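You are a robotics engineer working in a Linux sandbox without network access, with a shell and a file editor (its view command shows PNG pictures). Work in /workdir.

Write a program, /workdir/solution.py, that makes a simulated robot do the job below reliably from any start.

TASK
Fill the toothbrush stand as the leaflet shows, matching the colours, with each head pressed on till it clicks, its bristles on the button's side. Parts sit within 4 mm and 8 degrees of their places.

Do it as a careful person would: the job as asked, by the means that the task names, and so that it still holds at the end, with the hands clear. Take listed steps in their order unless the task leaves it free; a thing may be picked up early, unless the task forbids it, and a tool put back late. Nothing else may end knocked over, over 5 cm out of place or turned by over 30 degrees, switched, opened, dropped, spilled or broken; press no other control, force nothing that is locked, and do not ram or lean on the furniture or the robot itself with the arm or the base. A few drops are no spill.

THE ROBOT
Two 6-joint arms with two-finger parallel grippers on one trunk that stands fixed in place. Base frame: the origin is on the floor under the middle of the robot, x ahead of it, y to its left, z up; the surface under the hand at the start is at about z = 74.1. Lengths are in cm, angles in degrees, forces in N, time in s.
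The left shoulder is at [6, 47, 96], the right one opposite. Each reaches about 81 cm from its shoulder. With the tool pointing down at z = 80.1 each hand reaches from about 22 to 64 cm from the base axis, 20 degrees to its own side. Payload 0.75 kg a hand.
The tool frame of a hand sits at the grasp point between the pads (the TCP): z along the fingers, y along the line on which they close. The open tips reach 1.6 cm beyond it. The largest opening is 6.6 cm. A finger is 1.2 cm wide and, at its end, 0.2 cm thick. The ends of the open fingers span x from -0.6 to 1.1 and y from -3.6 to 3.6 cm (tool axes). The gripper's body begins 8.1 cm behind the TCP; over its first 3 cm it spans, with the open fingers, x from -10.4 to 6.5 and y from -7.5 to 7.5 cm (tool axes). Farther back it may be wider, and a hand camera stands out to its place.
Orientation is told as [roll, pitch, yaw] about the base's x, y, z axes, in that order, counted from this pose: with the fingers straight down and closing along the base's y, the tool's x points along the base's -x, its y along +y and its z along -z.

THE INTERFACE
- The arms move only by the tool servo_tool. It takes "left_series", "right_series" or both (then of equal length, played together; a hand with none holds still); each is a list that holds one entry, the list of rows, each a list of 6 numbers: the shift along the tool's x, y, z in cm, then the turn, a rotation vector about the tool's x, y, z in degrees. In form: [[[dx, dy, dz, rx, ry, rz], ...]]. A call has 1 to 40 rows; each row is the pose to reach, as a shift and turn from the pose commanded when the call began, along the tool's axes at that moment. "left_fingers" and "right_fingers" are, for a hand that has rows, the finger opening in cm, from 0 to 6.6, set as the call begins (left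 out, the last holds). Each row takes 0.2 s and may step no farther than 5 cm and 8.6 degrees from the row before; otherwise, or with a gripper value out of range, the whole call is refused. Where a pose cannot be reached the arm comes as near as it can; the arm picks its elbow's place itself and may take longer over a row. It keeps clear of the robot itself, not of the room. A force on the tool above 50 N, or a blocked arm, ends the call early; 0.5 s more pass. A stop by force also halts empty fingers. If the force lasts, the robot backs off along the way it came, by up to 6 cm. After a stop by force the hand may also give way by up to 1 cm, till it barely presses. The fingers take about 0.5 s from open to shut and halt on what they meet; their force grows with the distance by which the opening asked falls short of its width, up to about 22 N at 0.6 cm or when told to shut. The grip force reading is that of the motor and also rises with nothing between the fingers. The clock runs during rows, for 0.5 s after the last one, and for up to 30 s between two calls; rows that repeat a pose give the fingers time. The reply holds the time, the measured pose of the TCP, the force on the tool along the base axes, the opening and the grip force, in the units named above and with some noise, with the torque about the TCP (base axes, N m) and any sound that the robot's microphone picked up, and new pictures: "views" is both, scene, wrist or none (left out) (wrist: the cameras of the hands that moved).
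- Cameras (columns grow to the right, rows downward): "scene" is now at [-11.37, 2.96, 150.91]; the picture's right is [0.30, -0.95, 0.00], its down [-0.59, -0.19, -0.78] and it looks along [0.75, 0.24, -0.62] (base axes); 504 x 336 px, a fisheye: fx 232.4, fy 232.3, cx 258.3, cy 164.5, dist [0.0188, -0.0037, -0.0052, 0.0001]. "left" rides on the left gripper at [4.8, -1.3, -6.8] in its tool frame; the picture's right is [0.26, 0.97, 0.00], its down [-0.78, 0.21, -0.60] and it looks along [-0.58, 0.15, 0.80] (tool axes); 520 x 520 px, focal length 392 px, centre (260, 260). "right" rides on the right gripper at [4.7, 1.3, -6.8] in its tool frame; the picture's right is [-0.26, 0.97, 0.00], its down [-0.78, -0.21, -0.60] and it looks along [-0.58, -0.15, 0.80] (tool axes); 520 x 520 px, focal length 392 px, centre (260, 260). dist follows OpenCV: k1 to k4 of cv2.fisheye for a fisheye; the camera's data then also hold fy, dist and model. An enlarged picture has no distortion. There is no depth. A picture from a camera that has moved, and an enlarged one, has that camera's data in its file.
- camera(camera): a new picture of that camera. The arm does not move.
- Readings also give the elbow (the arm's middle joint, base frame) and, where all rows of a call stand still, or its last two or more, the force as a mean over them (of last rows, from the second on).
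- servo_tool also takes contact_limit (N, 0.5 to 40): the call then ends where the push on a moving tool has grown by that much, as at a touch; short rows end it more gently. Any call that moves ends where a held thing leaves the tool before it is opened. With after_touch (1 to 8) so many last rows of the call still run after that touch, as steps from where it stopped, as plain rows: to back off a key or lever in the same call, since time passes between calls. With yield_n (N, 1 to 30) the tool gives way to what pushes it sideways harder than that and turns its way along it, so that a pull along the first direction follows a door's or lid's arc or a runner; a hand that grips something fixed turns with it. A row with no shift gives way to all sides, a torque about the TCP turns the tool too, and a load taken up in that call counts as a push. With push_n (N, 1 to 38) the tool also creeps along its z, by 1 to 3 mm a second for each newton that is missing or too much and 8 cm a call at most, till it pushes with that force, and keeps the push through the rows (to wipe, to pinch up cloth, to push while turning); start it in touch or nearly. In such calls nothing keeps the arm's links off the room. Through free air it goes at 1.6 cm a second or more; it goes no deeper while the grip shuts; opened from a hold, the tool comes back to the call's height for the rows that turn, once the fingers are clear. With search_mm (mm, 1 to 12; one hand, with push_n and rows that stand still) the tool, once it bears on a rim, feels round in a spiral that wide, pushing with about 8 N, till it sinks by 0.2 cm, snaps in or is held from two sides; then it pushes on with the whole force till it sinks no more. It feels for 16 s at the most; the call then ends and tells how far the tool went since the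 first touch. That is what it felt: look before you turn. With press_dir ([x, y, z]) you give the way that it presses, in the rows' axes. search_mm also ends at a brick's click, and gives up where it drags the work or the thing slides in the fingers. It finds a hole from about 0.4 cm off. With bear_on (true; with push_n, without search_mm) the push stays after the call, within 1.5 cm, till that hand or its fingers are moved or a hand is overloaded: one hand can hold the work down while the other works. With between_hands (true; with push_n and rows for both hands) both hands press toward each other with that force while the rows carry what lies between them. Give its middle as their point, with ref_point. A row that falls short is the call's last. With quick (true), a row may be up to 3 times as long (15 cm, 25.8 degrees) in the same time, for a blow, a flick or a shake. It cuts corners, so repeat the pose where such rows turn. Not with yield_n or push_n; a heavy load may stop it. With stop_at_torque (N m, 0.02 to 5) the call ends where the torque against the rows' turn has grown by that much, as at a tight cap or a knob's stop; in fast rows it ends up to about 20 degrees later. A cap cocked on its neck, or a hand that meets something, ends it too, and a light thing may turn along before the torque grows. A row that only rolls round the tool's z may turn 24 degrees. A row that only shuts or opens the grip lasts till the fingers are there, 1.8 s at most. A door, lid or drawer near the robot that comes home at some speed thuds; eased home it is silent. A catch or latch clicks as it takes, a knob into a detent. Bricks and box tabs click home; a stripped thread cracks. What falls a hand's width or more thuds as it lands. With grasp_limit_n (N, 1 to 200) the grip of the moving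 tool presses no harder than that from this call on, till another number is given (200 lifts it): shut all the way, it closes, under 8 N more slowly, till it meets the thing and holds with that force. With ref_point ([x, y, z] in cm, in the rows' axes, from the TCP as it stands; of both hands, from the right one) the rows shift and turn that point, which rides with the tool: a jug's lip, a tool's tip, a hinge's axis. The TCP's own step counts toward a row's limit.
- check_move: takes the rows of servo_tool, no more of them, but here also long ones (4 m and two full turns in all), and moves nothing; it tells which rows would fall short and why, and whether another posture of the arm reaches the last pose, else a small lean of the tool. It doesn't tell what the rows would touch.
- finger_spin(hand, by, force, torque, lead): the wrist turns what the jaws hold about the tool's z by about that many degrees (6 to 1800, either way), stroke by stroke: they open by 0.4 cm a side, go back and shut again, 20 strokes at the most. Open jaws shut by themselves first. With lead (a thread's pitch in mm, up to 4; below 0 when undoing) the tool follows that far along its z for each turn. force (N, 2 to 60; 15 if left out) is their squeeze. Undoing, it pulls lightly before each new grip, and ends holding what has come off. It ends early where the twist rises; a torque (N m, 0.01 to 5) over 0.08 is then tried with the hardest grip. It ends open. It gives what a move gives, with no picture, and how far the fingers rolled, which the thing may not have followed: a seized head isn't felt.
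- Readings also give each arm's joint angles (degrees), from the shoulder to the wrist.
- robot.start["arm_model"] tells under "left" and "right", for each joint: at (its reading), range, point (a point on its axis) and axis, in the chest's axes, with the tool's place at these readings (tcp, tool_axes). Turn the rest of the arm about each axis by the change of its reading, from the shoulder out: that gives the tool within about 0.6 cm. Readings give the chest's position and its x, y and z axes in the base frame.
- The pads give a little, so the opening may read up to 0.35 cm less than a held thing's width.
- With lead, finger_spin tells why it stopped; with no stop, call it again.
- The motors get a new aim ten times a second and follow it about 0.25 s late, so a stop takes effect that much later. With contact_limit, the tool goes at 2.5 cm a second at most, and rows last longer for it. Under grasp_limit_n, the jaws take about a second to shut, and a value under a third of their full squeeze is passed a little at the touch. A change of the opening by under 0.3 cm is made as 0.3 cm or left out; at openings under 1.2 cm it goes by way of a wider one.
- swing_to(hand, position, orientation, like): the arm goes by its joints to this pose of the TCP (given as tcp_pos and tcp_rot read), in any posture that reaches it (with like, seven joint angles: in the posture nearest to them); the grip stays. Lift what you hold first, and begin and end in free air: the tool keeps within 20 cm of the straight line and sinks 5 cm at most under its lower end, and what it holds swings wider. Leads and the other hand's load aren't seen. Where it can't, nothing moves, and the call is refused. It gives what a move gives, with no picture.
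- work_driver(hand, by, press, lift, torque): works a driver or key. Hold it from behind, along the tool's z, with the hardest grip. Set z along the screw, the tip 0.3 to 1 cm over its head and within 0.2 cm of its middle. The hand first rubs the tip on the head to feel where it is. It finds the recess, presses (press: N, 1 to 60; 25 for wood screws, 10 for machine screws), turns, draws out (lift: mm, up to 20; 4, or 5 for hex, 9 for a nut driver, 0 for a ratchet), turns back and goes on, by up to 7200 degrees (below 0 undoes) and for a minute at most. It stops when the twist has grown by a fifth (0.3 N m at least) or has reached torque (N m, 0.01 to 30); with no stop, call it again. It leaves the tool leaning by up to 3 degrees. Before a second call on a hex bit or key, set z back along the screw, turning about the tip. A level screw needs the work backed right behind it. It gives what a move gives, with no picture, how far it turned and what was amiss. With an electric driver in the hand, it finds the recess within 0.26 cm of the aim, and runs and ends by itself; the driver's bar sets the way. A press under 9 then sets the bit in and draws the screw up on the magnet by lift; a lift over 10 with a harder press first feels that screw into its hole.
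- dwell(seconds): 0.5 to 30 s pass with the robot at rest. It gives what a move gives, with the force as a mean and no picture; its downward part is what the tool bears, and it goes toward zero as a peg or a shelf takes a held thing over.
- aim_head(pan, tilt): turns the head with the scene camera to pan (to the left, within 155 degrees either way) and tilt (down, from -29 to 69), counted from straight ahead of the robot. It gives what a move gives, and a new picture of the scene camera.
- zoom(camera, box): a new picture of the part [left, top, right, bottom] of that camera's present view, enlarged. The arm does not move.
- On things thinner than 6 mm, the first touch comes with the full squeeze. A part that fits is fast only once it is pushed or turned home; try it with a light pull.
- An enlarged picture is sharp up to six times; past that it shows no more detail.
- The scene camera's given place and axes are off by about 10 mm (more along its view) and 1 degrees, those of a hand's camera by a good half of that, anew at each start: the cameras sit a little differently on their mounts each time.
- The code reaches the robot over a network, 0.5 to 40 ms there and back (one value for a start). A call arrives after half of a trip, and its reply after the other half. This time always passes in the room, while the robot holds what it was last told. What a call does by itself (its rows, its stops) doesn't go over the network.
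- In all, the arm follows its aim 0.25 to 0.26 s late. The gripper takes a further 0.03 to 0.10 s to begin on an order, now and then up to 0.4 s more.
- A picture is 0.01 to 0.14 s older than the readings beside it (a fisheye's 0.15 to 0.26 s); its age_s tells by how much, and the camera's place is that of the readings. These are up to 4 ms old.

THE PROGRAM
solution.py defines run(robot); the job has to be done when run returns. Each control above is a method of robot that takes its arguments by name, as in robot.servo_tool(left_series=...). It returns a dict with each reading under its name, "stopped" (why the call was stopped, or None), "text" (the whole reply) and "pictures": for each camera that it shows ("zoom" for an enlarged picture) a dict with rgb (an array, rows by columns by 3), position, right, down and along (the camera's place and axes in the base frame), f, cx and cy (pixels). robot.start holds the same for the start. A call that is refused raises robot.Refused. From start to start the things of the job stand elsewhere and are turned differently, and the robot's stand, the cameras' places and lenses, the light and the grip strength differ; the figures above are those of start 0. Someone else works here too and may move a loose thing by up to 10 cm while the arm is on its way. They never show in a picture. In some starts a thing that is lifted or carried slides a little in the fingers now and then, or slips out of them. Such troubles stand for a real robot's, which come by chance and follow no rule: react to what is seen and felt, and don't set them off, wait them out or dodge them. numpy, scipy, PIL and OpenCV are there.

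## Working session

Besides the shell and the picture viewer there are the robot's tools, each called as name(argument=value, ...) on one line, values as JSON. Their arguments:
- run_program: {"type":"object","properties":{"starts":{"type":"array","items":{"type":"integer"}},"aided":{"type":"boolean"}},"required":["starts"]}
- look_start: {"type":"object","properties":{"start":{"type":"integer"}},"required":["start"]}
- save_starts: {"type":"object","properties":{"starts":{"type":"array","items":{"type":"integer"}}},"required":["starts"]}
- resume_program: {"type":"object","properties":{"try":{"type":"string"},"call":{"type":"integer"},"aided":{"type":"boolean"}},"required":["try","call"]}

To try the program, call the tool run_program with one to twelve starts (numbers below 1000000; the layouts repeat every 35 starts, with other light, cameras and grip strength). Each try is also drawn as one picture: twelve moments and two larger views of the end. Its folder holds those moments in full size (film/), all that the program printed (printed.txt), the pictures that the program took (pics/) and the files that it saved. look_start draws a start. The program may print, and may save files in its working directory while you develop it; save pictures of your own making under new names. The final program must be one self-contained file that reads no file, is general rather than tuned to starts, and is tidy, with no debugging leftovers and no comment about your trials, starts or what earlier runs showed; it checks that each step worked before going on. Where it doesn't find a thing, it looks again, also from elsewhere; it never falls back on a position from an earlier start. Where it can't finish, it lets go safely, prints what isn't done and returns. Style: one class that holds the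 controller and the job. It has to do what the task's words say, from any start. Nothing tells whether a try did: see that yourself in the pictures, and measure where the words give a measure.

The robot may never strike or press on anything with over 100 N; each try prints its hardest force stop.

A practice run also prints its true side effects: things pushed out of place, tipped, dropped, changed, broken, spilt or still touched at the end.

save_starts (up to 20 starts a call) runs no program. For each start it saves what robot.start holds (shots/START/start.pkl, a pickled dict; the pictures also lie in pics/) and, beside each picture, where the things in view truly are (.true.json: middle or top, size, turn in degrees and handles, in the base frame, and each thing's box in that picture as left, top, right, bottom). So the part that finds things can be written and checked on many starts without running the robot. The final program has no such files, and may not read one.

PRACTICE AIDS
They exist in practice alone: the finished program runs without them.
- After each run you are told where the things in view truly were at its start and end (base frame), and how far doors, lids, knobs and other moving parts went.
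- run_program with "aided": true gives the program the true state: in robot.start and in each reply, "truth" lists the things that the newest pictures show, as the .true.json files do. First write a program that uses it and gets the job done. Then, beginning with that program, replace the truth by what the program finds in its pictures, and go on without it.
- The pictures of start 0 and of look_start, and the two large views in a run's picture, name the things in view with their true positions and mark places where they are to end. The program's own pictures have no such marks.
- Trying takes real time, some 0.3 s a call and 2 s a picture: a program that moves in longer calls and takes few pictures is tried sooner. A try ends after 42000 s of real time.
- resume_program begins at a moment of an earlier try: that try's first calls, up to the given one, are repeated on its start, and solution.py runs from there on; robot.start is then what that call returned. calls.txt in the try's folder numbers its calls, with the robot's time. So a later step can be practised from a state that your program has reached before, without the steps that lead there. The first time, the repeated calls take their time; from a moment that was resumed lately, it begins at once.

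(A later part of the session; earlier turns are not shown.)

```bash
cd /workdir && cat src/c_vision.py src/f_find.py
```

```text
# ---------------------------------------------------------------------------- pictures

def camera_pose(picture):
    axes = np.array([picture['right'], picture['down'], picture['along']]).T
    return twist(np.r_[picture['position'], Rotation.from_matrix(axes).as_rotvec(degrees=True)])


def project(view, points, pose=None):
    pose = view.pose if pose is None else pose
    seen = (points - pose[:3, 3]) @ pose[:3, :3]
    return seen[..., :2] / np.maximum(seen[..., 2:], 0.01) * view.f + view.centre


def rays(view, pixels):
    flat = (np.asarray(pixels, float) - view.centre) / view.f
    return flat @ view.pose[:3, :2].T + view.pose[:3, 2]


def at_height(view, pixels, height):
    ray = rays(view, pixels)
    return view.pose[:3, 3] + ray * (height - view.pose[Z, 3]) / np.minimum(ray[..., 2:], -0.01)


def in_frame(view, pixels, border):
    return ((pixels > border) & (pixels < np.array(view.rgb.shape[1::-1]) - 1 - border)).all(-1)


def sample(image, pixels):
    """The image's values at pixel places given as an array of at least two dimensions."""
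    places = pixels.reshape(-1, pixels.shape[-2], 2).astype(np.float32)
    values = cv2.remap(image, places, None, cv2.INTER_LINEAR, borderMode=cv2.BORDER_REPLICATE)
    return values.reshape(pixels.shape[:-1] + image.shape[2:])


def blur(image, sigma):
    return cv2.GaussianBlur(image.astype(np.float32), (0, 0), sigma)


def match_stand(view, height):
    """The likeness, pose and size of the best match for the stand with its top at that height."""
    step = 0.4
    xs, ys = np.arange(15, 85, step), np.arange(-55, 55, step)
    level = project(view, grid(xs, ys, [height])).reshape(len(xs), len(ys), 2)
    image = sample(np.log(blur(view.rgb.mean(2), 2) + 20), level)
    span = np.arange(-42, 43) * step
    around, best = grid(span, span, [0]), (-1,)
    for yaw, size in itertools.product(np.arange(-40, 41, 2.0), np.arange(0.85, 1.16, 0.03)):
        local = apply(turn(Z, -yaw), around)[:, :2] / size
        outside = (np.abs(local - (np.mean(STAND_X), 0)) - (np.ptp(STAND_X) / 2, STAND_Y[1])).max(1)
        hole = (norm(local[:, None] - HOLES[:, :2], axis=2) < HOLES[:, 2]).any(1)
        pattern = np.where(outside < 0, 1 - 0.8 * hole, 0)
        pattern = np.where(outside < 1, pattern - pattern[outside < 1].mean(), 0)
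        match = cv2.filter2D(image, -1, (pattern / np.abs(pattern).sum()).reshape(len(span), -1))
        i, j = np.unravel_index(match.argmax(), match.shape)
        if match[i, j] > best[0]:
            best = match[i, j], shift(xs[i], ys[j], height) @ turn(Z, yaw), size
    return best


def sight_holes(view, pose, reach):
    """The camera's pose against the stand of unit size, from the rims of its holes.

    The search begins within reach pixels of the given pose.  Gives the pose and a matrix that
    weighs departures from it, or None where too little of the rims is seen.
    """
    rims, grey = hole_rims(), view.rgb.mean(2)
    soft, moves, best = np.log(blur(grey, 1.5) + 20), grid(*[np.arange(-reach, reach + 1, 3)] * 2)[:, None], (-1,)
    for roll, closer in itertools.product(np.linspace(-1, 1, 5) * reach / 12, np.linspace(-1, 1, 3) * reach / 50):
        guess = pose @ twist([0, 0, closer, 0, 0, roll])
        outer, inner = (sample(soft, project(view, hole_rims(g)[::2], guess) + moves) for g in (0.5, -0.5))
        score = np.clip(outer - inner, -0.3, 0.3).mean(1)
        if score.max() > best[0]:
            best = score.max(), guess, moves[score.argmax()]
    _, pose, move = best
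    wanted = project(view, rims, pose) + move
    pose = pose @ twist(least_squares(
        lambda x: np.r_[0.05 * (project(view, rims, pose @ twist(x)) - wanted).ravel(), x[:3]], np.zeros(6)).x)
    light, rows = blur((grey / 255) ** 2.2, 0.6), np.arange(len(rims))
    for width in (8, 5, 3, 2):
        pixels = project(view, rims, pose)
        loops = pixels.reshape(len(HOLES), -1, 2)
        normal = unit((np.roll(loops, 1, 1) - np.roll(loops, -1, 1)).reshape(-1, 2)[:, ::-1] * (1, -1))
        steps = np.arange(-width - 1, width + 1.1, 0.5)
        line = sample(light, pixels[:, None] + steps[:, None] * normal[:, None])
        rise = line[:, 4:] - line[:, :-4]
        k = np.clip(rise.argmax(1), 1, rise.shape[1] - 2)
        before, peak, after = (rise[rows, k + i] for i in (-1, 0, 1))
        offset = steps[k + 2] + np.clip((before - after) / (before - 2 * peak + after - 1e-9), -2, 2) / 4
        edge = pixels + normal * offset[:, None]
        good = (peak > 0.12 * line[rows, k + 4]) & in_frame(view, edge, 3)
        if good.sum() < 100:
            return None
        fit = least_squares(lambda x: ((project(view, rims, pose @ twist(x)) - edge) * normal).sum(1)[good] + x[6],
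                            np.zeros(7), loss='cauchy', f_scale=width / 6)
        pose = pose @ twist(fit.x)
    if (np.abs(fit.fun) < 0.6).sum() < 130:
        return None
    spread = 0.04 * inv(fit.jac.T @ fit.jac)[:6, :6] + np.diag([0.02] * 3 + [0.03] * 3) ** 2
    return Record(pose=pose, weight=np.linalg.cholesky(inv(spread)).T)


# Hue, its half-range and the saturation from which a colour counts.
HUES = {'red': (4, 11, 0.42), 'orange': (24, 8, 0.5), 'yellow': (48, 9, 0.45), 'green': (122, 16, 0.25),
        'teal': (176, 14, 0.27), 'blue': (-140, 12, 0.38), 'purple': (-98, 14, 0.25), 'pink': (-25, 17, 0.22)}


def likeness(rgb, colour):
    """How well white-balanced pixels match a colour, from 0 to 1."""
    red, green, blue = np.moveaxis(rgb, -1, 0)
    value = np.maximum(np.maximum(red, green), blue) + 8
    a, b = (red - (green + blue) / 2) / value, 0.866 * (green - blue) / value
    saturation, cyan, cool = np.hypot(a, b), 0.707 * (b - a), -0.707 * (a + b)
    if colour in HUES:
        hue, spread, least = HUES[colour]
        off = np.abs((np.degrees(np.arctan2(b, a)) - hue + 180) % 360 - 180)
        return ramp(off, 1.9 * spread, spread) * ramp(saturation, 0.55 * least, least)
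    if colour == 'bristle':
        return ramp(cyan, 0.015, 0.045) * ramp(cool, -0.03, 0.08) * ramp(saturation, 0.5, 0.4)
    pale = ramp(saturation, 0.33, 0.22) * ramp(value, 40, 75)
    return pale * ramp(cyan, 0, 0.022) * ramp(cool, -0.04, 0.03) if colour in ('clear', 'cuff') else pale


def likenesses(rgb, colours):
    """The same for rows of pixels that each have their own colour."""
    match = np.zeros(rgb.shape[:-1])
    for colour in np.unique(colours):
        match[colours == colour] = likeness(rgb[colours == colour], colour)
    return match


def exposed(shape, pose, view, points, blockers):
    """Which points of a part the part itself leaves in sight, and which of these the view shows."""
    eye, world = view.pose[:3, 3], apply(pose, points)
    bare = ~hidden(shape.solids, apply(inv(pose), eye), points, -0.03)
    return bare, bare & in_frame(view, project(view, world), 3) & ~hidden(blockers + view.robot, eye, world, 0.12)


def outline(shape, pose, view, blockers):
    """The contours and colour seams that a part shows in a view, each with the colour on its inner side."""
    edges, axes = shape.edges, pose[:3, :3].T
    toward = apply(inv(pose), view.pose[:3, 3]) - edges.at
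    facing, next_facing = ((normal * toward).sum(1) > 0 for normal in (edges.normal, edges.next_normal))
    contour = (facing != next_facing) & edges.convex
    i = np.flatnonzero(contour | (facing & next_facing & edges.seam))
    bare, shown = exposed(shape, pose, view, edges.at[i], blockers)
    i = i[shown]
    points = apply(pose, edges.at[i])
    pixels = project(view, points)
    tangent = project(view, points + edges.along[i] @ axes) - pixels
    outward = np.where(contour[i, None], edges.normal[i] + edges.next_normal[i], edges.across[i]) @ axes
    normal = unit(tangent[:, ::-1] * (1, -1))
    normal *= np.sign(((project(view, points + 0.05 * outward) - pixels) * normal).sum(1))[:, None]
    return Record(points=points, pixels=pixels, normal=normal, weight=np.minimum(norm(tangent, axis=1) / 3, 1),
                  colour=np.where(facing[i], edges.colour[i], edges.next_colour[i]), share=len(i) / max(bare.sum(), 1))


def edge_marks(view, line, scale, reach):
    """The likeliest edges across an outline within reach: their offsets in cm and their merits."""
    step = max(1.0, 0.04 * scale)
    count = int(reach * scale / step) + 5
    places = line.pixels[:, None] + np.arange(-count, count + 1)[:, None] * step * line.normal[:, None]
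    aside = 1.3 * step * line.normal[:, None, ::-1] * (1, -1)
    left, middle, right = (sample(view.colours, places + k * aside) for k in (-1, 0, 1))
    rgb = (left + middle + right) / 3

    def contrast(change):
        return 1.45 * norm(change - 0.6 * change.mean(-1, keepdims=True), axis=-1)

    light = rgb ** 1.5
    rise = contrast(light[:, 2:] - light[:, :-2])
    before, peak, after = rise[:, :-2], rise[:, 1:-1], rise[:, 2:]
    strength = contrast(np.log((rgb[:, 3:-1] + 15) / (rgb[:, 1:-3] + 15)))
    skew = contrast(np.log((left + 15) / (right + 15)))[:, 2:-2]
    match, vivid = likenesses(rgb, line.colour), np.isin(line.colour, list(HUES))[:, None]
    inner, outer = match[:, :-4], match[:, 4:]
    merit = (peak > before) * (peak >= after) * strength ** 2 / (strength ** 2 + 0.05 * strength + 0.04 ** 2 + skew ** 2)
    merit *= np.where(vivid, (0.2 + 0.8 * inner) * (1 - 0.6 * outer), (0.4 + 0.6 * inner) * (1 - 0.15 * outer))
    offset = (np.arange(2 - count, count - 1) + np.clip((before - after) / (before - 2 * peak + after - 1e-6) / 2, -1, 1))
    best = np.argsort(-merit, axis=1)[:, :5]
    return np.take_along_axis(offset, best, 1) * step / scale, np.take_along_axis(merit, best, 1)


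def gather_marks(shape, pose, pivot, views, blockers, reach):
    """The edge marks of all views, with how the outline follows a twist about the pivot and a shift of each view."""
    columns, pivot = [], pose @ pivot
    for n, view in enumerate(views):
        line = outline(shape, pose, view, blockers)
        if len(line.points) < 4:
            continue
        scale = view.f / np.median((line.points - view.pose[:3, 3]) @ view.pose[:3, 2])
        slope = np.c_[line.normal, ((view.centre - line.pixels) / view.f * line.normal).sum(1)] @ view.pose[:3, :3].T
        follow = np.zeros((len(slope), 6 + 2 * len(views)))
        follow[:, :3], follow[:, 6 + 2 * n:8 + 2 * n] = slope @ pivot[:3, :3], line.normal
        follow[:, 3:6] = np.radians(np.cross(line.points - pivot[:3, 3], slope) @ pivot[:3, :3])
        columns.append((follow, *edge_marks(view, line, scale, reach), line.weight,
                        np.full(len(slope), np.hypot(0.6 / scale, 0.035)), [line.share]))
    return joined(columns, 'follow', 'offset', 'merit', 'weight', 'noise', 'share') if columns else None


def colour_match(shape, pose, views, blockers):
    """The share of a part's surface in sight that has the colour it should."""
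    faces, matched, total = shape.faces, 0, 1e-9
    for view in views:
        facing = (unit(apply(inv(pose), view.pose[:3, 3]) - faces.at) * faces.normal).sum(1)
        i = np.flatnonzero(facing > 0.4)
        i = i[::len(i) // 120 + 1]
        i = i[exposed(shape, pose, view, faces.at[i], blockers)[1]]
        if len(i):
            rgb = sample(view.colours, project(view, apply(pose, faces.at[i])))
            weight = faces.area[i] * facing[i] * np.where(np.isin(faces.colour[i], [*HUES, 'bristle']), 4, 1)
            matched, total = matched + weight @ likenesses(rgb, faces.colour[i]), total + weight.sum()
    return matched / total


def fit_part(shape, guess, views, blockers, spread, pivot=None):
    """The pose near the guess in which a part's outline best meets the edges in the views.

    spread tells how far off the guess may be, along and about the axes of the pivot, a pose on the part.
    The result has the pose, how well edges and colours agree (0 to 1), how many whole outlines
    were in sight, and what doubt is left (as spread).
    """
    pivot = shift(UP * shape.height / 2) if pivot is None else pivot
    distances = [norm(view.pose[:3, 3] - guess[:3, 3]) for view in views]
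    spread = np.r_[spread, np.repeat(0.015 + 0.0007 * np.array(distances), 2)]
    lever = max(norm(shape.corners - pivot[:3, 3], axis=1).max() * spread[3:5].max(), shape.radius * spread[5])
    reach = min(2 * np.hypot(spread[:3].max(), np.radians(lever)), 2.2)
    pose, random = guess, np.random.default_rng(0)
    for scope, tries in ((reach, 400), (max(reach / 2.5, 0.25), 40), (0.2, 1)):
        marks = gather_marks(shape, pose, pivot, views, blockers, scope)
        if marks is None:
            return Record(pose=guess, edges=0.0, colours=0.0, seen=0.0, evidence=0.0, doubt=spread[:6])
        so_far = np.r_[untwist(inv(guess @ pivot) @ pose @ pivot), np.zeros(2 * len(views))]

        def agreement(steps, slack):
            misses = marks.offset - (steps @ marks.follow.T)[..., None]
            merit = marks.merit * np.exp(-0.5 * (misses / np.hypot(marks.noise, slack)[:, None]) ** 2)
            return misses, merit, merit.max(2) @ marks.weight - 0.7 * (((steps + so_far) / spread) ** 2).sum(1)

        steps = random.normal(0, spread * min(scope / reach, 1), (tries, len(spread)))
        steps[0] = steps[:, 6:] = 0
        steps = steps[np.argsort(-agreement(steps, scope / 6)[2])[:12]]
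        for slack in scope * np.array([0.2, 0.15, 0.1, 0.07, 0.04, 0, 0]):
            misses, merit, _ = agreement(steps, slack)
            pull = merit ** 3 + 1e-30
            weighted = (0.4 * merit.max(2) * marks.weight / (marks.noise ** 2 + slack ** 2))[:, None] * marks.follow.T
            stiffness = weighted @ marks.follow + np.diag(spread ** -2)
            force = weighted @ ((pull * misses).sum(2) / pull.sum(2))[..., None] - ((steps + so_far) / spread ** 2)[..., None]
            steps = steps + np.linalg.solve(stiffness, force)[..., 0]
        _, merit, score = agreement(steps, 0)
        best = score.argmax()
        pose = pose @ pivot @ twist(steps[best]) @ inv(pivot)
    edges = merit[best].max(1) @ marks.weight / marks.weight.sum()
    return Record(pose=pose, edges=edges, evidence=(edges - 0.25) * marks.weight.sum(), seen=marks.share.sum(),
                  colours=colour_match(shape, pose, views, blockers), doubt=np.sqrt(np.diag(inv(stiffness[best])))[:6])


def middle_run(flags, start):
    """The first and last index of the run of true flags round start."""
    breaks = np.r_[-1, np.flatnonzero(~flags), len(flags)]
    return breaks[breaks < start].max() + 1, breaks[breaks > start].min() - 1


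def feature_points(views):
    """Points in space where distinct features of the views meet."""
    sift, matcher, points = cv2.SIFT_create(600), cv2.BFMatcher(), [np.zeros((0, 3))]
    features = [sift.detectAndCompute(cv2.cvtColor(view.rgb, cv2.COLOR_RGB2GRAY), None) for view in views]
    for (a, (keys_a, traits_a)), (b, (keys_b, traits_b)) in itertools.combinations(zip(views, features), 2):
        base = b.pose[:3, 3] - a.pose[:3, 3]
        if min(len(keys_a), len(keys_b)) < 2 or not 7 < norm(base) < 40:
            continue
        pairs = [m for m, rival in matcher.knnMatch(traits_a, traits_b, k=2) if m.distance < 0.8 * rival.distance]
        if pairs:
            ray_a = unit(rays(a, [keys_a[m.queryIdx].pt for m in pairs]))
            ray_b = unit(rays(b, [keys_b[m.trainIdx].pt for m in pairs]))
            across = np.cross(ray_a, ray_b)
            depth = (np.cross(base, ray_b) * across).sum(1) / ((across ** 2).sum(1) + 1e-9)
            good = (np.abs(unit(across) @ base) < 0.12) & (norm(across, axis=1) > 0.15) & (depth > 10)
            points.append((a.pose[:3, 3] + depth[:, None] * ray_a)[good])
    return np.vstack(points)

    # ------------------------------------------------------------------------ finding the parts

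    def list_parts(self, views):
        """The parts in the leaflet's order; the dots on the stand's front give each brush its colour."""
        tints, votes = ('blue', 'pink', 'green', 'yellow'), np.zeros((4, 4))
        for hole, view in itertools.product(range(4), views):
            dot = self.on_stand(grid([STAND_X[0] - 0.05], HOLES[hole, Y] + np.linspace(-0.6, 0.6, 5), np.linspace(-2, -0.7, 5)))
            pixels = project(view, dot)
            shown = in_frame(view, pixels, 2) & ~hidden(self.screens + view.robot, view.pose[:3, 3], dot, 0)
            votes[hole] += [likeness(sample(view.colours, pixels), tint) @ shown for tint in tints]
        order = max(itertools.permutations(range(4)), key=lambda order: votes[range(4), order].sum())
        wanted = [(kind, None, 4 + n) for n, kind in enumerate(('tube', 'floss', 'timer', 'mug'))]
        wanted += [(kind, tints[order[hole]], hole) for kind in ('handle', 'ring') for hole in range(4)]
        wanted += [(kind, None, None) for kind in ('head', 'cover') for _ in range(4)]
        self.parts = [Record(kind=kind, tint=tint, hole=hole, name=f'{tint} {kind}' if tint else kind, pose=None, done=False,
                             failures=0, place=LOOSE, shape=make_shape(kind, tint, self.size)) for kind, tint, hole in wanted]

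    def fit(self, part, guess, views, spread, pivot=None):
        """Fits a part in those of the views that show it best and from the most different sides."""
        blockers = self.screens + self.part_solids([part])
        if len(views) > 6:
            axis = apply(guess, np.outer(np.linspace(0.1, 1, 5), UP * part.shape.height))
            eyes = np.array([view.pose[:3, 3] for view in views]) - axis[2]
            worth = np.array([view.f * (in_frame(view, project(view, axis), 10)
                                        & ~hidden(blockers + view.robot, view.pose[:3, 3], axis, 0)).mean() ** 2
                              for view in views]) / norm(eyes, axis=1).clip(25)
            chosen = []
            for _ in range(6):
                best = worth.argmax()
                chosen.append(views[best])
                worth *= ramp(angle_between(eyes, eyes[best]), -15, 35)
                worth[best] = -1
            views = chosen
        fit = fit_part(part.shape, guess, views, blockers, np.array(spread, float), pivot)
        fit.quality = fit.edges * fit.colours * ramp(fit.seen, 0, 0.8)
        return fit

    def colour_map(self, colour, views):
        """A function that gives, for a height, how well the views agree on that colour over the table."""
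        known, layers, maps = [p for p in self.parts if p.pose is not None], [], {}
        for view in views:
            small = view.colours[::2, ::2]
            lattice = np.stack(np.meshgrid(*(np.arange(5, n, 10) for n in view.rgb.shape[1::-1])), -1)
            floor = at_height(view, lattice.reshape(-1, 2), self.mat_top + 8)
            free = ~hidden(view.robot, view.pose[:3, 3], floor, 0.1).reshape(lattice.shape[:2])
            free = cv2.resize(free.astype(np.float32), small.shape[1::-1])
            for part in known:
                pixels = project(view, apply(part.pose, part.shape.corners * (1.12, 1.12, 1)))
                if np.abs(pixels).max() < 5000:
                    cv2.fillConvexPoly(free, cv2.convexHull((pixels / 2).round().astype(np.int32)), 0)
            layers.append(np.dstack([likeness(small, colour) * free, free]) * (1 if view.arm else 2))

        def at(height):
            height = round(height / CELL) * CELL
            if height not in maps:
                total, cells = 0, np.array([[CELL, 0, AREA[0, X]], [0, CELL, AREA[0, Y]], [0, 0, height], [0, 0, 1]])
                counts = np.round((AREA[1] - AREA[0]) / CELL).astype(int)
                index = np.dstack([*np.indices(counts), np.ones(counts)])
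                for view, layer in zip(views, layers):
                    pixels = project(view, index @ cells[:3].T).astype(np.float32) / 2
                    total = total + cv2.remap(layer, pixels.clip(-9, 9999), None, cv2.INTER_LINEAR)
                maps[height] = total[..., 0] / (total[..., 1] + 1)
            return maps[height]
        return at

    def guesses(self, part, views):
        """Resting poses of a part that put its telltale colour where the views show that colour, best first."""
        colour, marks, radius = TELLTALES[part.kind]
        level, found = self.colour_map(part.tint if colour == 'tint' else colour, views), []
        marks, soft = self.size * np.insert(np.array(marks, float), Y, 0, axis=1), 0.55 * radius / CELL
        taken = self.screens + self.part_solids([part])
        for rest, floor in itertools.product(ways_to_rest(part.shape), (self.table_top, self.mat_top, self.stand[Z, 3])):
            score = 0
            for x, y, z in apply(rest, marks):
                layer = level(floor + z)
                score = score + cv2.warpAffine(layer, np.c_[np.eye(2), [-y / CELL, -x / CELL]], layer.shape[::-1]) ** 0.5
            score = (score / len(marks)) ** 2
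            score = blur(score, soft) - 0.5 * blur(score, 3 * soft)
            for cell in np.argwhere((score > max(0.03, 0.4 * score.max())) & (score == cv2.dilate(score, np.ones((7, 7))))):
                found.append((score[tuple(cell)] * (1.2 if rest[Z, Z] > 0.9 else 1), shift(*(AREA[0] + CELL * cell), floor) @ rest, floor))
        poses = []
        for _, pose, floor in sorted(found, key=lambda entry: -entry[0])[:300]:
            axis = apply(pose, np.outer((0.2, 0.5, 0.8), UP * part.shape.height))
            borne = floor < self.stand[Z, 3] or gap(self.screens[:1], axis[1:2] * (1, 1, 0) + floor * UP, 1)[0] < 0.5
            if borne and gap(taken, axis, 3).min() > 0.4 * min(part.shape.radius, part.shape.height / 3):
                poses.append(pose)
        return poses

    def detect(self, part, views):
        """The best fit of a part anywhere on the table, or None."""
        poses, best, tried = self.guesses(part, views), None, []
        middle = UP * part.shape.height / 2
        for pose in poses:
            if any(norm(apply(pose, middle) - apply(old, middle)) < 1.3 and norm(untwist(inv(old) @ pose)[3:]) < 35 for old in tried):
                continue
            tried.append(pose)
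            lean = 25 if part.kind == 'ring' else 9
            fit = self.fit(part, pose, views, (0.4, 0.4, 0.5, lean, lean, 15))
            if best is None or fit.quality > best.quality:
                best = fit
            if len(tried) >= (4 if best.quality > 0.45 else 14 if best.quality > 0.33 else 30):
                break
        if best and part.kind in KEYED:
            best = max((self.fit(part, best.pose @ turn(Z, yaw), views, (0.15, 0.15, 0.15, 2, 2, 20))
                        for yaw in range(0, KEYED[part.kind], 40)), key=lambda fit: fit.evidence)
        return best if best and best.quality > 0.02 else None

    def detect_missing(self, views):
        """Looks for every part whose place isn't known."""
        missing = sorted((p for p in self.parts if p.pose is None), key=lambda p: list(TELLTALES).index(p.kind))
        for part in missing:
            fit = self.detect(part, views)
            part.pose = fit.pose if fit else None
        for part in missing:
            if part.pose is not None:
                part.last = fit = self.fit(part, part.pose, views, (0.15, 0.15, 0.15, 3, 3, 5))
                part.pose = fit.pose if fit.quality > 0.1 else None
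```

```bash
cd /workdir && cat tools/ed.py tools/seg.sh tools/ev.py tools/rv.py tools/stats.py tools/heads.py; ls runs; df -h . | tail -1
```

```text
def sub(p,*pairs):
    p='/workdir/src/'+[f for f in __import__('os').listdir('/workdir/src') if f.startswith(p+'_') or f==p+'.py'][0] if '/' not in p else p
    s=open(p).read()
    for a,b in zip(pairs[::2],pairs[1::2]):
        if isinstance(a,tuple):
            assert s.count(a[0])==1,(p,a,s.count(a[0])); i=s.index(a[0]); j=s.index(a[1],i+1) if a[1] else len(s); s=s[:i]+b+s[j:]
        else:
            assert s.count(a)==1,(p,a,s.count(a)); s=s.replace(a,b)
    open(p,'w').write(s)
#!/bin/bash
# seg.sh run_start from to
d=$(printf "/workdir/runs/%03d_start%s" ${1%_*} ${1#*_}); awk -v a=$2 -v b=$3 '{n=substr($1,2)+0} /^#/ && n>=a && n<=b' $d/dev.txt | grep -v "${4:-line_up}" | sed -E 's/ +/ /g; s/ [0-9]+s / /' | cut -c1-170
import sys; sys.path.insert(0,'/workdir/tools')
from rv import *
def yaw(P): return np.degrees(np.arctan2(P[1,0],P[0,0]))
def events(runs,kind,first=True):
    """measure events; tag: rest (untouched), held, set (after put)"""
    for d in runs:
        touched=set()
        for e in store(d):
            if e.what!='measure': continue
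            p=e.state['parts'][e.part]; held=any(a['load']==e.part for a in e.state['arms'])
            if held: touched.add(e.part)
            e.tag='held' if held else 'set' if e.part in touched else 'rest'; e.d=d; e.id='%s/%d'%(d.split('start')[-1],e.n)
            if p['kind']==kind or kind is None: yield e
def R(n): return sorted(glob.glob('/workdir/runs/%03d_start*'%n),key=lambda s:int(s.split('start')[-1]))
"""rv.py rundir n [n ...]: the views of the measurements at those calls with the fitted outline"""
import sys; sys.path.insert(0,'/workdir/tools')
from data import *
exec(open('/workdir/src/z_dev.py').read())
START=pickle.load(open('/workdir/shots/0/start.pkl','rb'))
@functools.lru_cache(3)
def store(d): return pickle.load(open(d+'/store.pkl','rb'))
def rundir(d): return d if '/' in d else '/workdir/runs/%03d_start%s'%(int(d.split('_')[0]),d.split('_')[1])
def revive(d,e):
    s=restore(StandFiller(Record(start=START)),e.state); V=[]
    for v in e.views:
        v=fat(d,Record(**vars(v))); v.arm={a.name:a for a in s.arms}.get(v.arm); V.append(s.develop(v))
    return s,V
def pics(d,e,size=300,pad=1.5):
    s,V=revive(d,e); p=s.parts[e.part]; f=getattr(e,'fit',None); P=f.pose if f else p.pose; ims=[]
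    for v in V:
        pts=[(outline(q.shape,P if q is p else q.pose,v,s.screens+s.part_solids([q])).pixels,(0,255,0) if q is p else (255,0,0)) for q in s.parts if q.pose is not None and norm(q.pose[:2,3]-P[:2,3])<2]
        if v.arm and norm(v.pose[:3,3]-P[:3,3])<22:
            im=cv2.resize(v.rgb,(size,size),interpolation=cv2.INTER_AREA); k=size/v.rgb.shape[0]
            for u,c in pts:
                for q in (u+.5)*k: im[int(q[1]),int(q[0])]=c
            im=im[::-1,::-1].copy()
        else: im=crop(v,apply(P,grid((-2,2),(-2,2),(-1,p.shape.height+1))),size,pad,pts,'%d %s %s'%(e.n,p.name,'' if f else 'NONE')); im=im[::-1,::-1] if v.arm else im
        ims.append(im)
    return ims+[np.zeros((size,size,3),np.uint8)]*(-len(ims)%3)
if __name__=='__main__':
    ims=[]
    for a in sys.argv[1:]:
        if '_' in a: d=rundir(a)
        else: ims+=pics(d,[e for e in store(d) if e.n==int(a) and e.what=='measure'][0],260,1.15)
    sheet(ims,6)
import re,glob,numpy as np
np.set_printoptions(precision=2,suppress=True,linewidth=200)
R={}
for f in glob.glob('runs/%03d_*/dev.txt'%int(__import__('sys').argv[1])):
    for b in open(f).read().split('s CARRY')[1:]:
        k=re.match(r' (?:\w+ )?(ring|handle|floss|timer|mug|tube|cover|head)',b).group(1); m=re.search(r'width (\S+) (\d+)',b)
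        if not m: continue
        D=[np.array(x.split(),float) for x in re.findall(r'measure [^\[\n]*\[([^\]]*)\]',b[m.end():])]
        S=re.search(r'SITS[^\[]*\[([^\]]*)\]',b)
        if len(D)>=3 and S: R.setdefault((k,int(m.group(2))),[]).append([float(m.group(1)),norm(D[0][:3]) if 0 else np.linalg.norm(D[0][:3]),np.linalg.norm(D[0][3:5]),np.linalg.norm(D[1][:3]),np.linalg.norm(D[1][3:5]),len(D)-3,np.linalg.norm(np.array(S.group(1).split(),float)[:3]),b.count('line_up')])
print('width, d1 pos, d1 tilt, d2 pos, d2 tilt, retries, final, lineups')
for k in sorted(R): A=np.array(R[k]); print(k,len(A),A.mean(0),A.max(0),A[:,0].min())
import sys,re,glob
for d in sys.argv[1:]:
    a,b=d.split('_'); L=open('/workdir/runs/%03d_start%s/dev.txt'%(int(a),b)).read().split('\n'); on=False; out=''
    print('==',d)
    for l in L:
        if 'CARRY' in l:
            if out: print(out)
            on='CARRY head' in l; out=re.sub(r' from.*tilt',' t',l).replace('CARRY head','') if on else ''
        elif on:
            m=re.findall(r'\[([^\]]*)\]',l)
            if ' lower ' in l or 'press_home' in l: out+=' %s%.2f/%.0f'%('p' if 'press' in l else '',float(m[0].split()[2]),float(m[2].split(',')[2]))
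            elif 'heard' in l or 'servo_tool' in l: out+=' <'+m[0][:60]+'>' if m else l[:80]
            elif 'measure' in l: out+=' M'+('!' if 'NONE' in l else '')
            elif 'SITS' in l: out+=' SITS '+l.split('head')[1]
            elif 'TROUBLE' in l: out+=' TROUBLE '+l.split(':')[1][-30:]
            elif ' put ' in l: out+=' put'+l.split('put')[1].split()[0]
    if out: print(out)
015_start0
015_start3
016_start3
017_start3
018_start1
018_start10
018_start11
018_start12
018_start13
018_start2
018_start4
018_start5
018_start6
018_start9
019_start9
/dev/vda        252G  4.7G   77G   6% /
```

```bash
cd /workdir && python3 tools/heads.py 18_13 18_12 | cut -c1-700; grep -n "CARRY head" runs/018_start13/dev.txt | head -2; grep "CARRY\|cpu" runs/018_start13/dev.txt | cut -c1-120
```

```text
== 18_13
#672 1076s  right cost 1.0 grip h3.9 tilt 15 t 0.2 yaw -2 M M M put1 M 1.50/1 1.23/5 1.18/6 M 1.59/0 1.31/2 1.22/6 M 1.47/0 1.27/3 1.18/5 M 1.69/-1 1.30/2 1.20/7 TROUBLE ead does not go into its place putNone M 0.13/1 0.06/4 M
#759 1231s  right cost 0.2 grip h2.9 tilt 18 t 0.2 yaw -61 M M M put1 M 1.35/1 1.09/7 0.51/10 p0.48/10 p0.44/11 p0.44/12 p0.35/17 p0.34/16 p0.35/17 p0.26/22 <'heard: snap'> p-0.14/21 p0.07/-1 M SITS  True [ 0.07  0.08 -0.07 -0.01  0.02  0.02]
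#809 1302s  right cost 0.3 grip h2.8 tilt 8 t 0.3 yaw -4 M M M put2 M 1.62/-1 1.30/2 0.79/6 p0.51/9 p0.47/11 p0.46/13 p0.42/14 p0.34/16 p0.30/21 p0.28/20 p0.08/19 <'heard: snap'> p-0.14/22 p0.40/-2 M SITS  True [ 0.09  0.12 -0.02  0.03 -0.21 -3.03]
#864 1390s  left cost 0.8 grip h3.8 tilt 8 t 0.2 yaw -1 M M M put0 M 1.79/-2 1.60/2 1.10/9 M 1.59/-1 1.01/3 0.77/7 p0.58/8 p0.56/10 p0.53/11 p0.50/16 p0.47/17 p0.43/19 p0.40/23 <'heard: snap'> p-0.05/21 p0.48/-2 M SITS  True [ 0.09 -0.11  0.01 -1.    0.87 -4.09]
#925 1478s  left cost 3.6 grip h3.0 tilt 23 t 0.3 yaw -3 M M M putNone M 0.05/5 0.06/7 M
#965 1527s  right cost 0.1 grip h3.0 tilt 23 t 0.4 yaw -2 M M M put3 M 1.62/2 1.21/5 0.85/7 p0.55/10 p0.48/13 p0.45/14 p0.35/18 p0.35/19 p0.35/21 p0.22/24 <'heard: snap'> p-0.12/23 p-0.05/-1 M SITS  True [ 0.08  0.05 -0.08  0.44 -0.03 -3.82]
== 18_12
#686 1069s  right cost 0.6 grip h3.0 tilt 23 t 0.3 yaw 0 M M M put1 M 1.72/0 1.21/3 0.83/5 p0.47/10 p0.37/12 p0.36/14 p0.33/15 p0.30/15 <'heard: snap'> p-0.05/15 p0.15/-1 M SITS  True [-0.07  0.01 -0.05  0.05  0.2   0.16]
#735 1136s  right cost 0.3 grip h3.0 tilt 15 t 0.1 yaw 1 M M M put2 M 1.73/1 1.24/4 1.14/4 M 2.47/19 2.38/23 M 1.53/1 0.80/0 0.12/2 p-0.68/0 p-0.85/3 p-0.97/5 p-1.01/5 p-1.03/9 p-1.02/10 p-1.08/13 p-1.13/14 p-1.22/18 <'heard: snap'> p-1.54/18 p-0.30/-3 M! TROUBLE  the head is not where it was
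#825 1318s  left cost 0.8 grip h3.9 tilt 8 t 0.2 yaw 1 M M M put0 M 1.67/1 1.22/2 1.07/5 p0.77/5 p0.53/6 p0.47/7 p0.38/12 p0.00/13 <'heard: snap'> p-0.08/14 p0.68/-2 M SITS  False [ 0.05  0.11 -0.08  0.72  0.58  9.92] TROUBLE  the head does not sit right
#875 1396s  left cost 0.0 grip h3.1 tilt 33 t 0.8 yaw 11 M M M put0 M 1.59/0 0.85/1 0.13/0 p-0.09/6 p-0.10/8 p-0.11/11 p-0.12/12 p-0.11/14 p-0.13/16 p-0.12/17 p-0.14/19 p-0.14/20 p-0.23/24 p-0.28/23 p-1.33/20 p-1.35/26 p-1.36/27 p-1.37/30 p-1.37/32 p-1.40/36 p-1.41/42 p-0.87/-4 M 1.68/0 1.03/2 1.03/10 p1.01/12 p1.01/14 p0.97/16 p0.96/18 p0.96/20 p0.95/22 p0.95/24 p0.95/26 p0.95/28 p0.93/30 p0.95/32 p0.94/35 p0.94/36 p0.93/37 p0.91/42 p1.02/1 M 1.74/1 1.06/0 0.33/0 p-0.17/0 p-0.45/0 p-0.44/6 p-0.44/9 p-0.46/12 p-0.48/13 p-0.47/15 p-0.52/18 p-0.48/20 p-0.48/21 p-0.52/26 p-0.52/26 p-0.50/27 p-0.52/33 p-0.52/37 p-0.55/40 p-0.54/37 p-0.55/44 p-0.26/-4 M 1.81/1 1.07/0 0.33/0 p-0.17/-0 p-0.47/0 p-0
239:#672 1076s CARRY head right cost 1.0 grip h3.9 tilt 15 from [ 35.79 -20.93  74.49] tilt 0.2 yaw -2
288:#759 1231s CARRY head right cost 0.2 grip h2.9 tilt 18 from [ 50.63 -22.98  74.46] tilt 0.2 yaw -61
#77 178s CARRY floss right cost 1.1 grip h4.4 tilt 23 from [ 28.32 -26.64  73.65] tilt 0.3 yaw 14
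#120 265s CARRY mug right cost 0.5 grip h6.1 tilt 30 from [ 54.61 -35.66  74.12] tilt 12.8 yaw 4
#163 329s CARRY tube left cost 1.4 grip h4.7 tilt 30 from [40.43 22.94 74.61] tilt 0.2 yaw -136
#206 396s CARRY timer left cost 2.6 grip h6.0 tilt 53 from [50.18 33.78 73.63] tilt 0.2 yaw -0
#249 464s CARRY green handle right cost 1.4 grip h9.8 tilt 23 from [ 49.49 -21.32  74.51] tilt 0.3 yaw -1
#293 538s CARRY blue handle right cost 0.2 grip h7.0 tilt 23 from [ 49.37 -26.61  74.48] tilt 0.2 yaw -2
#336 608s CARRY pink handle left cost 3.1 grip h9.8 tilt 23 from [50.56 12.16 74.51] tilt 0.1 yaw -2
#378 676s CARRY yellow handle left cost 3.5 grip h7.0 tilt 23 from [50.7  17.43 74.54] tilt 0.1 yaw -2
#418 734s CARRY yellow handle right cost 0.3 grip h7.0 tilt 23 from [35.7  -2.66 74.5 ] tilt 0.0 yaw 13
#460 795s CARRY green ring right cost 1.4 grip h1.9 tilt 8 from [33.43  2.84 74.51] tilt 1.2 yaw -1
#503 851s CARRY blue ring left cost 0.5 grip h2.1 tilt 30 from [47.07 14.24 74.52] tilt 0.1 yaw 2
#546 909s CARRY yellow ring right cost 1.2 grip h2.1 tilt 30 from [ 39.96 -22.21  74.48] tilt 0.8 yaw 0
#589 964s CARRY cover left cost 0.1 grip h5.8 tilt 23 from [27.39 -3.62 73.65] tilt 0.1 yaw 12
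#628 1017s CARRY pink ring left cost 0.2 grip h2.1 tilt 30 from [36.46 -7.51 74.49] tilt 0.7 yaw -2
#672 1076s CARRY head right cost 1.0 grip h3.9 tilt 15 from [ 35.79 -20.93  74.49] tilt 0.2 yaw -2
#759 1231s CARRY head right cost 0.2 grip h2.9 tilt 18 from [ 50.63 -22.98  74.46] tilt 0.2 yaw -61
#809 1302s CARRY head right cost 0.3 grip h2.8 tilt 8 from [ 35.61 -26.19  74.49] tilt 0.3 yaw -4
#864 1390s CARRY head left cost 0.8 grip h3.8 tilt 8 from [36.78 12.59 74.47] tilt 0.2 yaw -1
#925 1478s CARRY head left cost 3.6 grip h3.0 tilt 23 from [36.94 17.85 74.5 ] tilt 0.3 yaw -3
#965 1527s CARRY head right cost 0.1 grip h3.0 tilt 23 from [35.04 -2.98 74.52] tilt 0.4 yaw -2
#1017 1600s CARRY cover right cost 0.5 grip h5.9 tilt 30 from [28.16 13.9  73.66] tilt 0.3 yaw 0
#1097 1736s CARRY cover right cost 0.2 grip h5.8 tilt 15 from [ 30.2  -14.81  73.64] tilt 0.5 yaw 3
#1146 1812s CARRY cover left cost 0.1 grip h5.8 tilt 23 from [46.13 21.79 74.61] tilt 0.1 yaw 49
#1194 1882s CARRY cover right cost 0.3 grip h5.7 tilt 8 from [ 33.91 -36.3   74.49] tilt 0.4 yaw -4
#1242 1949s cpu 190 real 2767
```

```bash
cd /workdir && tools/seg.sh 18_12 825 875; tools/seg.sh 18_13 864 925; tools/seg.sh 18_13 965 1017
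```

```text
#825 detect 7 views: head [46.93 -0.3 78.99] tilt 7.3 yaw -92
#825 CARRY head left cost 0.8 grip h3.9 tilt 8 from [36.87 14.33 75.45] tilt 0.2 yaw 1
#829 measure head 3 d [-0. 0.01 -0.04 0.29 -0. -3.28] e0.56 c0.99 s2.2
#830 creep [ 0.22 -0.22 0.09 0.43 0.21 0.13] [-0.2, 1.4, 1.6]
#833 measure head 3 d [ 0.02 0. 0. -0.07 -0.04 -1.36] e0.57 c0.94 s1.5
#834 creep [-0.24 0.11 -0.15 0. -0.19 0.1 ] [-1.7, 1.7, 0.4]
#835 width 1.07 200 27.0
#839 measure head 3 d [-0.05 -0.12 -0. -2.9 0.66 -4.17] e0.63 c0.94 s0.9
#839 put 0 [44.53 7.52 89.54] tilt 0.1 yaw 1
#843 measure head 3 d [-0.03 -0.04 0.01 -0.79 0.39 -1.43] e0.57 c1.00 s1.0
#848 lower [-0.04 0. 1.67] [ 0.5 0.7 -0.2] [5.7, -6.0, 0.9]
#849 lower [ 0.04 -0.1 1.22] [ 0.2 0.6 -0.2] [5.7, -6.3, 2.5]
#850 lower [ 0.07 -0.12 1.07] [-0.3 0.1 -0.2] [4.4, -4.7, 4.8]
#851 press_home [ 0.04 -0.01 0.77] [-0.1 0. 0. ] [4.8, -5.6, 4.8]
#852 press_home [ 0.08 -0.03 0.53] [ 0.1 -0.5 -0.1] [5.4, -4.5, 6.5]
#853 press_home [ 0.05 -0.05 0.47] [-0.5 -0.3 0.2] [2.1, -1.7, 6.6]
#854 press_home [ 0.08 -0.04 0.38] [-0.5 -0.3 0.2] [-2.5, 2.3, 11.8]
#855 press_home [ 0.05 -0.05 0. ] [-0.3 -0.1 -0.4] [-2.4, 1.3, 12.9]
#856 servo_tool ['heard: snap']
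#856 press_home [ 0.06 -0.13 -0.08] [-0.2 -0.3 -0.1] [0.9, -2.1, 14.4]
#857 press_home [-0.04 0.07 0.68] [ 0.3 0.2 -0.1] [-1.8, 0.4, -1.7]
#862 measure head 3 d [ 0.09 0.03 -0.76 0.37 0.44 10.05] e0.56 c1.00 s2.6
#862 SITS head False [ 0.05 0.11 -0.08 0.72 0.58 9.92]
#862 TROUBLE RuntimeError: the head does not sit right
#875 CARRY head left cost 0.0 grip h3.1 tilt 33 from [44.56 7.63 89.44] tilt 0.8 yaw 11
#864 CARRY head left cost 0.8 grip h3.8 tilt 8 from [36.78 12.59 74.47] tilt 0.2 yaw -1
#868 measure head 3 d [ 0.03 0.01 0.07 -0.26 -0.05 -0.03] e0.62 c0.99 s2.9
#869 creep [ 0.12 -0.25 0. -0.04 0.4 -0.09] [1.0, -0.8, 1.7]
#872 measure head 3 d [-0.01 0.02 0. -0.05 0.01 -0.06] e0.61 c0.98 s2.1
#873 creep [-0.12 0.18 -0.08 0.21 0.15 -0.07] [-2.5, 1.9, 1.8]
#874 width 1.08 200 26.9
#878 measure head 3 d [-0.06 -0.07 0.06 2.02 1.98 -0.66] e0.54 c0.97 s1.0
#878 put 0 [44.14 5.09 87.8 ] tilt 0.1 yaw -2
#882 measure head 3 d [-0.04 -0.02 0.02 0.95 1.06 1.96] e0.54 c0.99 s1.2
#887 lower [-0.11 0.04 1.79] [ 0.5 0.8 -0.2] [-3.5, 3.0, -2.2]
#888 lower [ 0.09 -0.13 1.6 ] [-0. 0.3 -0.1] [0.1, 0.3, 2.4]
#889 lower [ 0.16 -0.14 1.1 ] [-0.2 0.1 -0.1] [3.3, -2.3, 8.7]
#893 measure head 3 d [-0.03 0.03 -0.01 -0.11 0.44 1.12] e0.56 c0.97 s1.2
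#896 lower [-0.03 0.02 1.59] [ 0.3 0.6 -0. ] [-1.7, 1.6, -1.0]
#897 lower [ 0.02 -0.03 1.01] [ 0.3 0.5 -0. ] [2.6, -1.7, 3.2]
#898 lower [ 0.17 -0.17 0.77] [-0. 0. -0.] [1.8, -2.1, 7.1]
#899 press_home [ 0.08 -0.1 0.58] [-0.6 -0.2 -0.1] [3.9, -2.7, 8.4]
#900 press_home [ 0.14 -0.07 0.56] [-0.2 -0.5 0. ] [-4.4, 4.1, 9.7]
#901 press_home [ 0.14 -0.15 0.53] [-0.5 -0.5 0.1] [-0.6, 1.8, 10.6]
#902 press_home [ 0.12 -0.11 0.5 ] [-0.6 -0.5 0.1] [2.4, -2.3, 16.5]
#903 press_home [ 0.06 -0.06 0.47] [-0.2 -0.1 -0.2] [-0.7, 1.4, 17.0]
#904 press_home [ 0.19 -0.18 0.43] [-0.5 -0.5 0. ] [0.0, -0.9, 19.3]
#905 press_home [ 0.2 -0.15 0.4 ] [-0.3 -0.7 0.2] [1.5, -2.1, 23.3]
#906 servo_tool ['heard: snap']
#906 press_home [ 0.07 -0.08 -0.05] [-0.3 -0.1 -0. ] [-0.1, 1.8, 21.1]
#907 press_home [-0.01 0.04 0.48] [ 0.1 0.4 -0.2] [-3.6, 3.1, -2.1]
#912 measure head 3 d [ 0.1 -0.15 -0.47 -1.05 0.43 -3.93] e0.59 c0.92 s3.0
#912 SITS head True [ 0.09 -0.11 0.01 -1. 0.87 -4.09]
#925 CARRY head left cost 3.6 grip h3.0 tilt 23 from [36.94 17.85 74.5 ] tilt 0.3 yaw -3
#965 CARRY head right cost 0.1 grip h3.0 tilt 23 from [35.04 -2.98 74.52] tilt 0.4 yaw -2
#970 measure head 3 d [ 0.03 0.02 -0.04 0.51 -0.2 -3.01] e0.58 c0.99 s2.1
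#971 creep [-0.16 -0.03 -0.06 -0.06 -0.09 -0.11] [-1.0, -3.0, 1.2]
#974 measure head 3 d [-0. -0.01 0.01 0.2 0.06 -1.26] e0.59 c0.99 s1.7
#975 creep [-0.1 -0.09 0.07 -0.03 -0.42 -0.1 ] [-1.8, -3.2, 0.9]
#976 width 1.31 200 26.9
#980 measure head 3 d [ 0.03 0.01 0.01 -0.23 -0.19 2.81] e0.69 c1.00 s0.9
#980 put 3 [ 43.5 -13.91 87.79] tilt 0.2 yaw -1
#984 measure head 3 d [-0.01 -0.02 0.02 -0.32 -0.07 0.94] e0.65 c0.99 s1.0
#988 lower [ 0.1 -0.02 1.62] [-0.2 0. -0.3] [-0.1, -0.1, 2.3]
#989 lower [0.12 0.14 1.21] [ 0.3 -0.2 0. ] [0.2, -0.7, 5.0]
#990 lower [0.15 0.18 0.85] [ 0.7 -0.5 0.1] [-0.5, 0.0, 7.4]
#991 press_home [0.09 0.03 0.55] [ 0.1 -0.4 0.2] [-2.6, -0.2, 9.7]
#992 press_home [0.14 0.18 0.48] [ 0.5 -0.5 -0.2] [-1.3, -1.6, 12.6]
#993 press_home [0.2 0.23 0.45] [ 0.8 -0.7 -0.1] [0.7, -0.4, 14.1]
#994 press_home [ 0.08 -0.01 0.35] [ 0. -0.3 0.2] [-2.3, -0.7, 17.9]
#995 press_home [0.13 0.18 0.35] [ 0.7 -0.2 -0.2] [-1.0, -1.6, 18.9]
#996 press_home [0.3 0.23 0.35] [ 0.5 -1. 0.1] [0.2, 1.0, 21.2]
#997 press_home [0.13 0.1 0.22] [ 0.4 -0.3 -0.2] [-1.5, -2.1, 23.5]
#998 servo_tool ['heard: snap']
#998 press_home [ 0.1 0.09 -0.12] [ 0.1 -0.1 0.2] [-1.7, -1.5, 23.3]
#999 press_home [ 0.14 0.11 -0.05] [ 0.3 -0.2 -0.1] [1.1, 0.7, -0.9]
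#1004 measure head 3 d [-0.06 -0.06 -0.02 0.18 0.17 -3.73] e0.66 c0.98 s2.5
#1004 SITS head True [ 0.08 0.05 -0.08 0.44 -0.03 -3.82]
#1017 CARRY cover right cost 0.5 grip h5.9 tilt 30 from [28.16 13.9 73.66] tilt 0.3 yaw 0
```

```bash
cd /workdir && for d in runs/018_* runs/015_* runs/017*; do echo == $d; grep -h "TROUBLE\|servo_tool\|Error" $d/dev.txt | grep -v "heard: snap" | cut -c1-190 | head -14; done
```

```text
== runs/018_start1
#582 977s TROUBLE RuntimeError: the blue ring is not where it was
#825 1340s TROUBLE RuntimeError: the head does not sit right
#892 1451s TROUBLE RuntimeError: the head does not go into its place
#898 1460s servo_tool ["left hand out of reach, approached as far as the arm can: row 8 (row 8: the arm can't take that pose from this posture; short by 0.8 cm and 3.0 degrees)"]
    raise RuntimeError(f'the {part.name} does not go into its place')
RuntimeError: the head does not go into its place
    def recover(s,arm): s.say('TROUBLE',traceback.format_exc().split('\n')[-2]); super().recover(arm)
    raise RuntimeError(f"the {arm.name} arm stopped early ({reply['stopped'] or 'out of reach'})")
RuntimeError: the left arm stopped early (out of reach)
== runs/018_start10
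#717 1204s TROUBLE RuntimeError: the head does not go into its place
#960 1545s TROUBLE RuntimeError: the cover is not where it was
#989 1610s TROUBLE RuntimeError: the cover is not where it was
#1018 1668s TROUBLE RuntimeError: the cover is not where it was
#1048 1736s TROUBLE RuntimeError: the cover is not where it was
#1078 1804s TROUBLE RuntimeError: the cover is not where it was
#1107 1867s TROUBLE RuntimeError: the cover is not where it was
#1149 1940s TROUBLE RuntimeError: the cover is not to be made out in the fingers
    raise RuntimeError(f'the {part.name} is not to be made out in the fingers')
RuntimeError: the cover is not to be made out in the fingers
    def recover(s,arm): s.say('TROUBLE',traceback.format_exc().split('\n')[-2]); super().recover(arm)
    raise RuntimeError(f'the {part.name} is not to be made out in the fingers')
RuntimeError: the cover is not to be made out in the fingers
== runs/018_start11
#848 1408s servo_tool ['stopped in row 16 (left hand): the held thing left the tool; the commanded pose is now the measured one']
#848 1408s TROUBLE RuntimeError: the left arm stopped early (stopped in row 16 (left hand): the held thing left the tool; the commanded pose is now the measured one)
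#1021 1707s TROUBLE RuntimeError: the head does not go into its place
#1187 1954s TROUBLE RuntimeError: the head does not go into its place
#1354 2202s TROUBLE RuntimeError: the head does not go into its place
#1523 2462s TROUBLE RuntimeError: the head does not go into its place
#1681 2730s TROUBLE RuntimeError: the head does not go into its place
#1856 3015s TROUBLE RuntimeError: the head does not go into its place
#2029 3287s TROUBLE RuntimeError: the head does not go into its place
#2198 3550s TROUBLE RuntimeError: the head does not go into its place
#2369 3816s TROUBLE RuntimeError: the head does not go into its place
#2541 4090s TROUBLE RuntimeError: the head does not go into its place
#2543 4096s servo_tool ['stopped in row 22 (left hand): the held thing left the tool; the commanded pose is now the measured one']
    raise RuntimeError(f'the {part.name} does not go into its place')
== runs/018_start12
#800 1260s TROUBLE RuntimeError: the head is not where it was
#862 1388s TROUBLE RuntimeError: the head does not sit right
#1002 1599s TROUBLE RuntimeError: the head does not go into its place
#1009 1612s servo_tool ['stopped in row 11 (left hand): the force on the tool passed its limit at 50 N (the readings are from after the stop); the commanded pose is now the measured one']
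    raise RuntimeError(f'the {part.name} does not go into its place')
RuntimeError: the head does not go into its place
    def recover(s,arm): s.say('TROUBLE',traceback.format_exc().split('\n')[-2]); super().recover(arm)
    raise RuntimeError(f"the {arm.name} arm stopped early ({reply['stopped'] or 'out of reach'})")
RuntimeError: the left arm stopped early (stopped in row 11 (left hand): the force on the tool passed its limit at 50 N (the readings are from after the stop); the commanded pose is now the 
== runs/018_start13
#733 1204s TROUBLE RuntimeError: the head does not go into its place
== runs/018_start2
#260 516s TROUBLE RuntimeError: the tube does not sit right
#305 581s TROUBLE RuntimeError: the tube does not sit right
#599 1054s TROUBLE RuntimeError: the green ring is not where it was
#892 1462s servo_tool ['stopped in row 6 (right hand): the arm was blocked; the commanded pose is now the measured one']
#892 1462s TROUBLE RuntimeError: the right arm stopped early (stopped in row 6 (right hand): the arm was blocked; the commanded pose is now the measured one)
#1078 1767s TROUBLE RuntimeError: the head does not go into its place
    raise RuntimeError(f'the {part.name} does not go into its place')
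RuntimeError: the head does not go into its place
    def recover(s,arm): s.say('TROUBLE',traceback.format_exc().split('\n')[-2]); super().recover(arm)
    raise RuntimeError(f'the {part.name} is not to be made out in the fingers')
RuntimeError: the head is not to be made out in the fingers
== runs/018_start4
#585 992s TROUBLE RuntimeError: the fingers missed the green ring
#842 1396s TROUBLE RuntimeError: the head does not go into its place
#937 1531s servo_tool ['stopped in row 4 (right hand): the force on the tool passed its limit at 50 N (the readings are from after the stop); the commanded pose is now the measured one']
#937 1531s TROUBLE RuntimeError: the right arm stopped early (stopped in row 4 (right hand): the force on the tool passed its limit at 50 N (the readings are from after the stop); the comman
    raise RuntimeError(f"the {arm.name} arm stopped early ({reply['stopped'] or 'out of reach'})")
RuntimeError: the right arm stopped early (stopped in row 4 (right hand): the force on the tool passed its limit at 50 N (the readings are from after the stop); the commanded pose is now the
    def recover(s,arm): s.say('TROUBLE',traceback.format_exc().split('\n')[-2]); super().recover(arm)
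    raise RuntimeError(f'the {part.name} is not where it was')
RuntimeError: the head is not where it was
== runs/018_start5
#661 1056s TROUBLE RuntimeError: the yellow ring is not where it was
#897 1456s TROUBLE RuntimeError: the head does not go into its place
    raise RuntimeError(f'the {part.name} does not go into its place')
RuntimeError: the head does not go into its place
    def recover(s,arm): s.say('TROUBLE',traceback.format_exc().split('\n')[-2]); super().recover(arm)
    raise RuntimeError(f"the {arm.name} arm stopped early ({reply['stopped'] or 'out of reach'})")
RuntimeError: the left arm stopped early (stopped in row 19 (left hand): the force on the tool passed its limit at 53 N (the readings are from after the stop); the commanded pose is now the 
== runs/018_start6
#281 519s TROUBLE RuntimeError: the floss does not sit right
#830 1331s TROUBLE RuntimeError: the head does not go into its place
    raise RuntimeError(f'the {part.name} does not go into its place')
RuntimeError: the head does not go into its place
    def recover(s,arm): s.say('TROUBLE',traceback.format_exc().split('\n')[-2]); super().recover(arm)
    raise RuntimeError(f'the {part.name} is not to be made out in the fingers')
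RuntimeError: the head is not to be made out in the fingers
== runs/018_start9
#692 1089s servo_tool ['stopped in row 6 (left hand): the force on the tool passed its limit at 50 N (the readings are from after the stop); the commanded pose is now the measured one']
#692 1089s TROUBLE RuntimeError: the left arm stopped early (stopped in row 6 (left hand): the force on the tool passed its limit at 50 N (the readings are from after the stop); the commande
#867 1362s TROUBLE RuntimeError: the head does not go into its place
#1031 1596s TROUBLE RuntimeError: the head does not go into its place
#1198 1842s TROUBLE RuntimeError: the head does not go into its place
#1365 2088s TROUBLE RuntimeError: the head does not go into its place
#1373 2104s servo_tool ['stopped in row 8 (left hand): the arm was blocked; the commanded pose is now the measured one']
    raise RuntimeError(f'the {part.name} does not go into its place')
RuntimeError: the head does not go into its place
    def recover(s,arm): s.say('TROUBLE',traceback.format_exc().split('\n')[-2]); super().recover(arm)
    raise RuntimeError(f"the {arm.name} arm stopped early ({reply['stopped'] or 'out of reach'})")
RuntimeError: the left arm stopped early (stopped in row 8 (left hand): the arm was blocked; the commanded pose is now the measured one)
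== runs/015_start0
== runs/015_start3
== runs/017_start3
```

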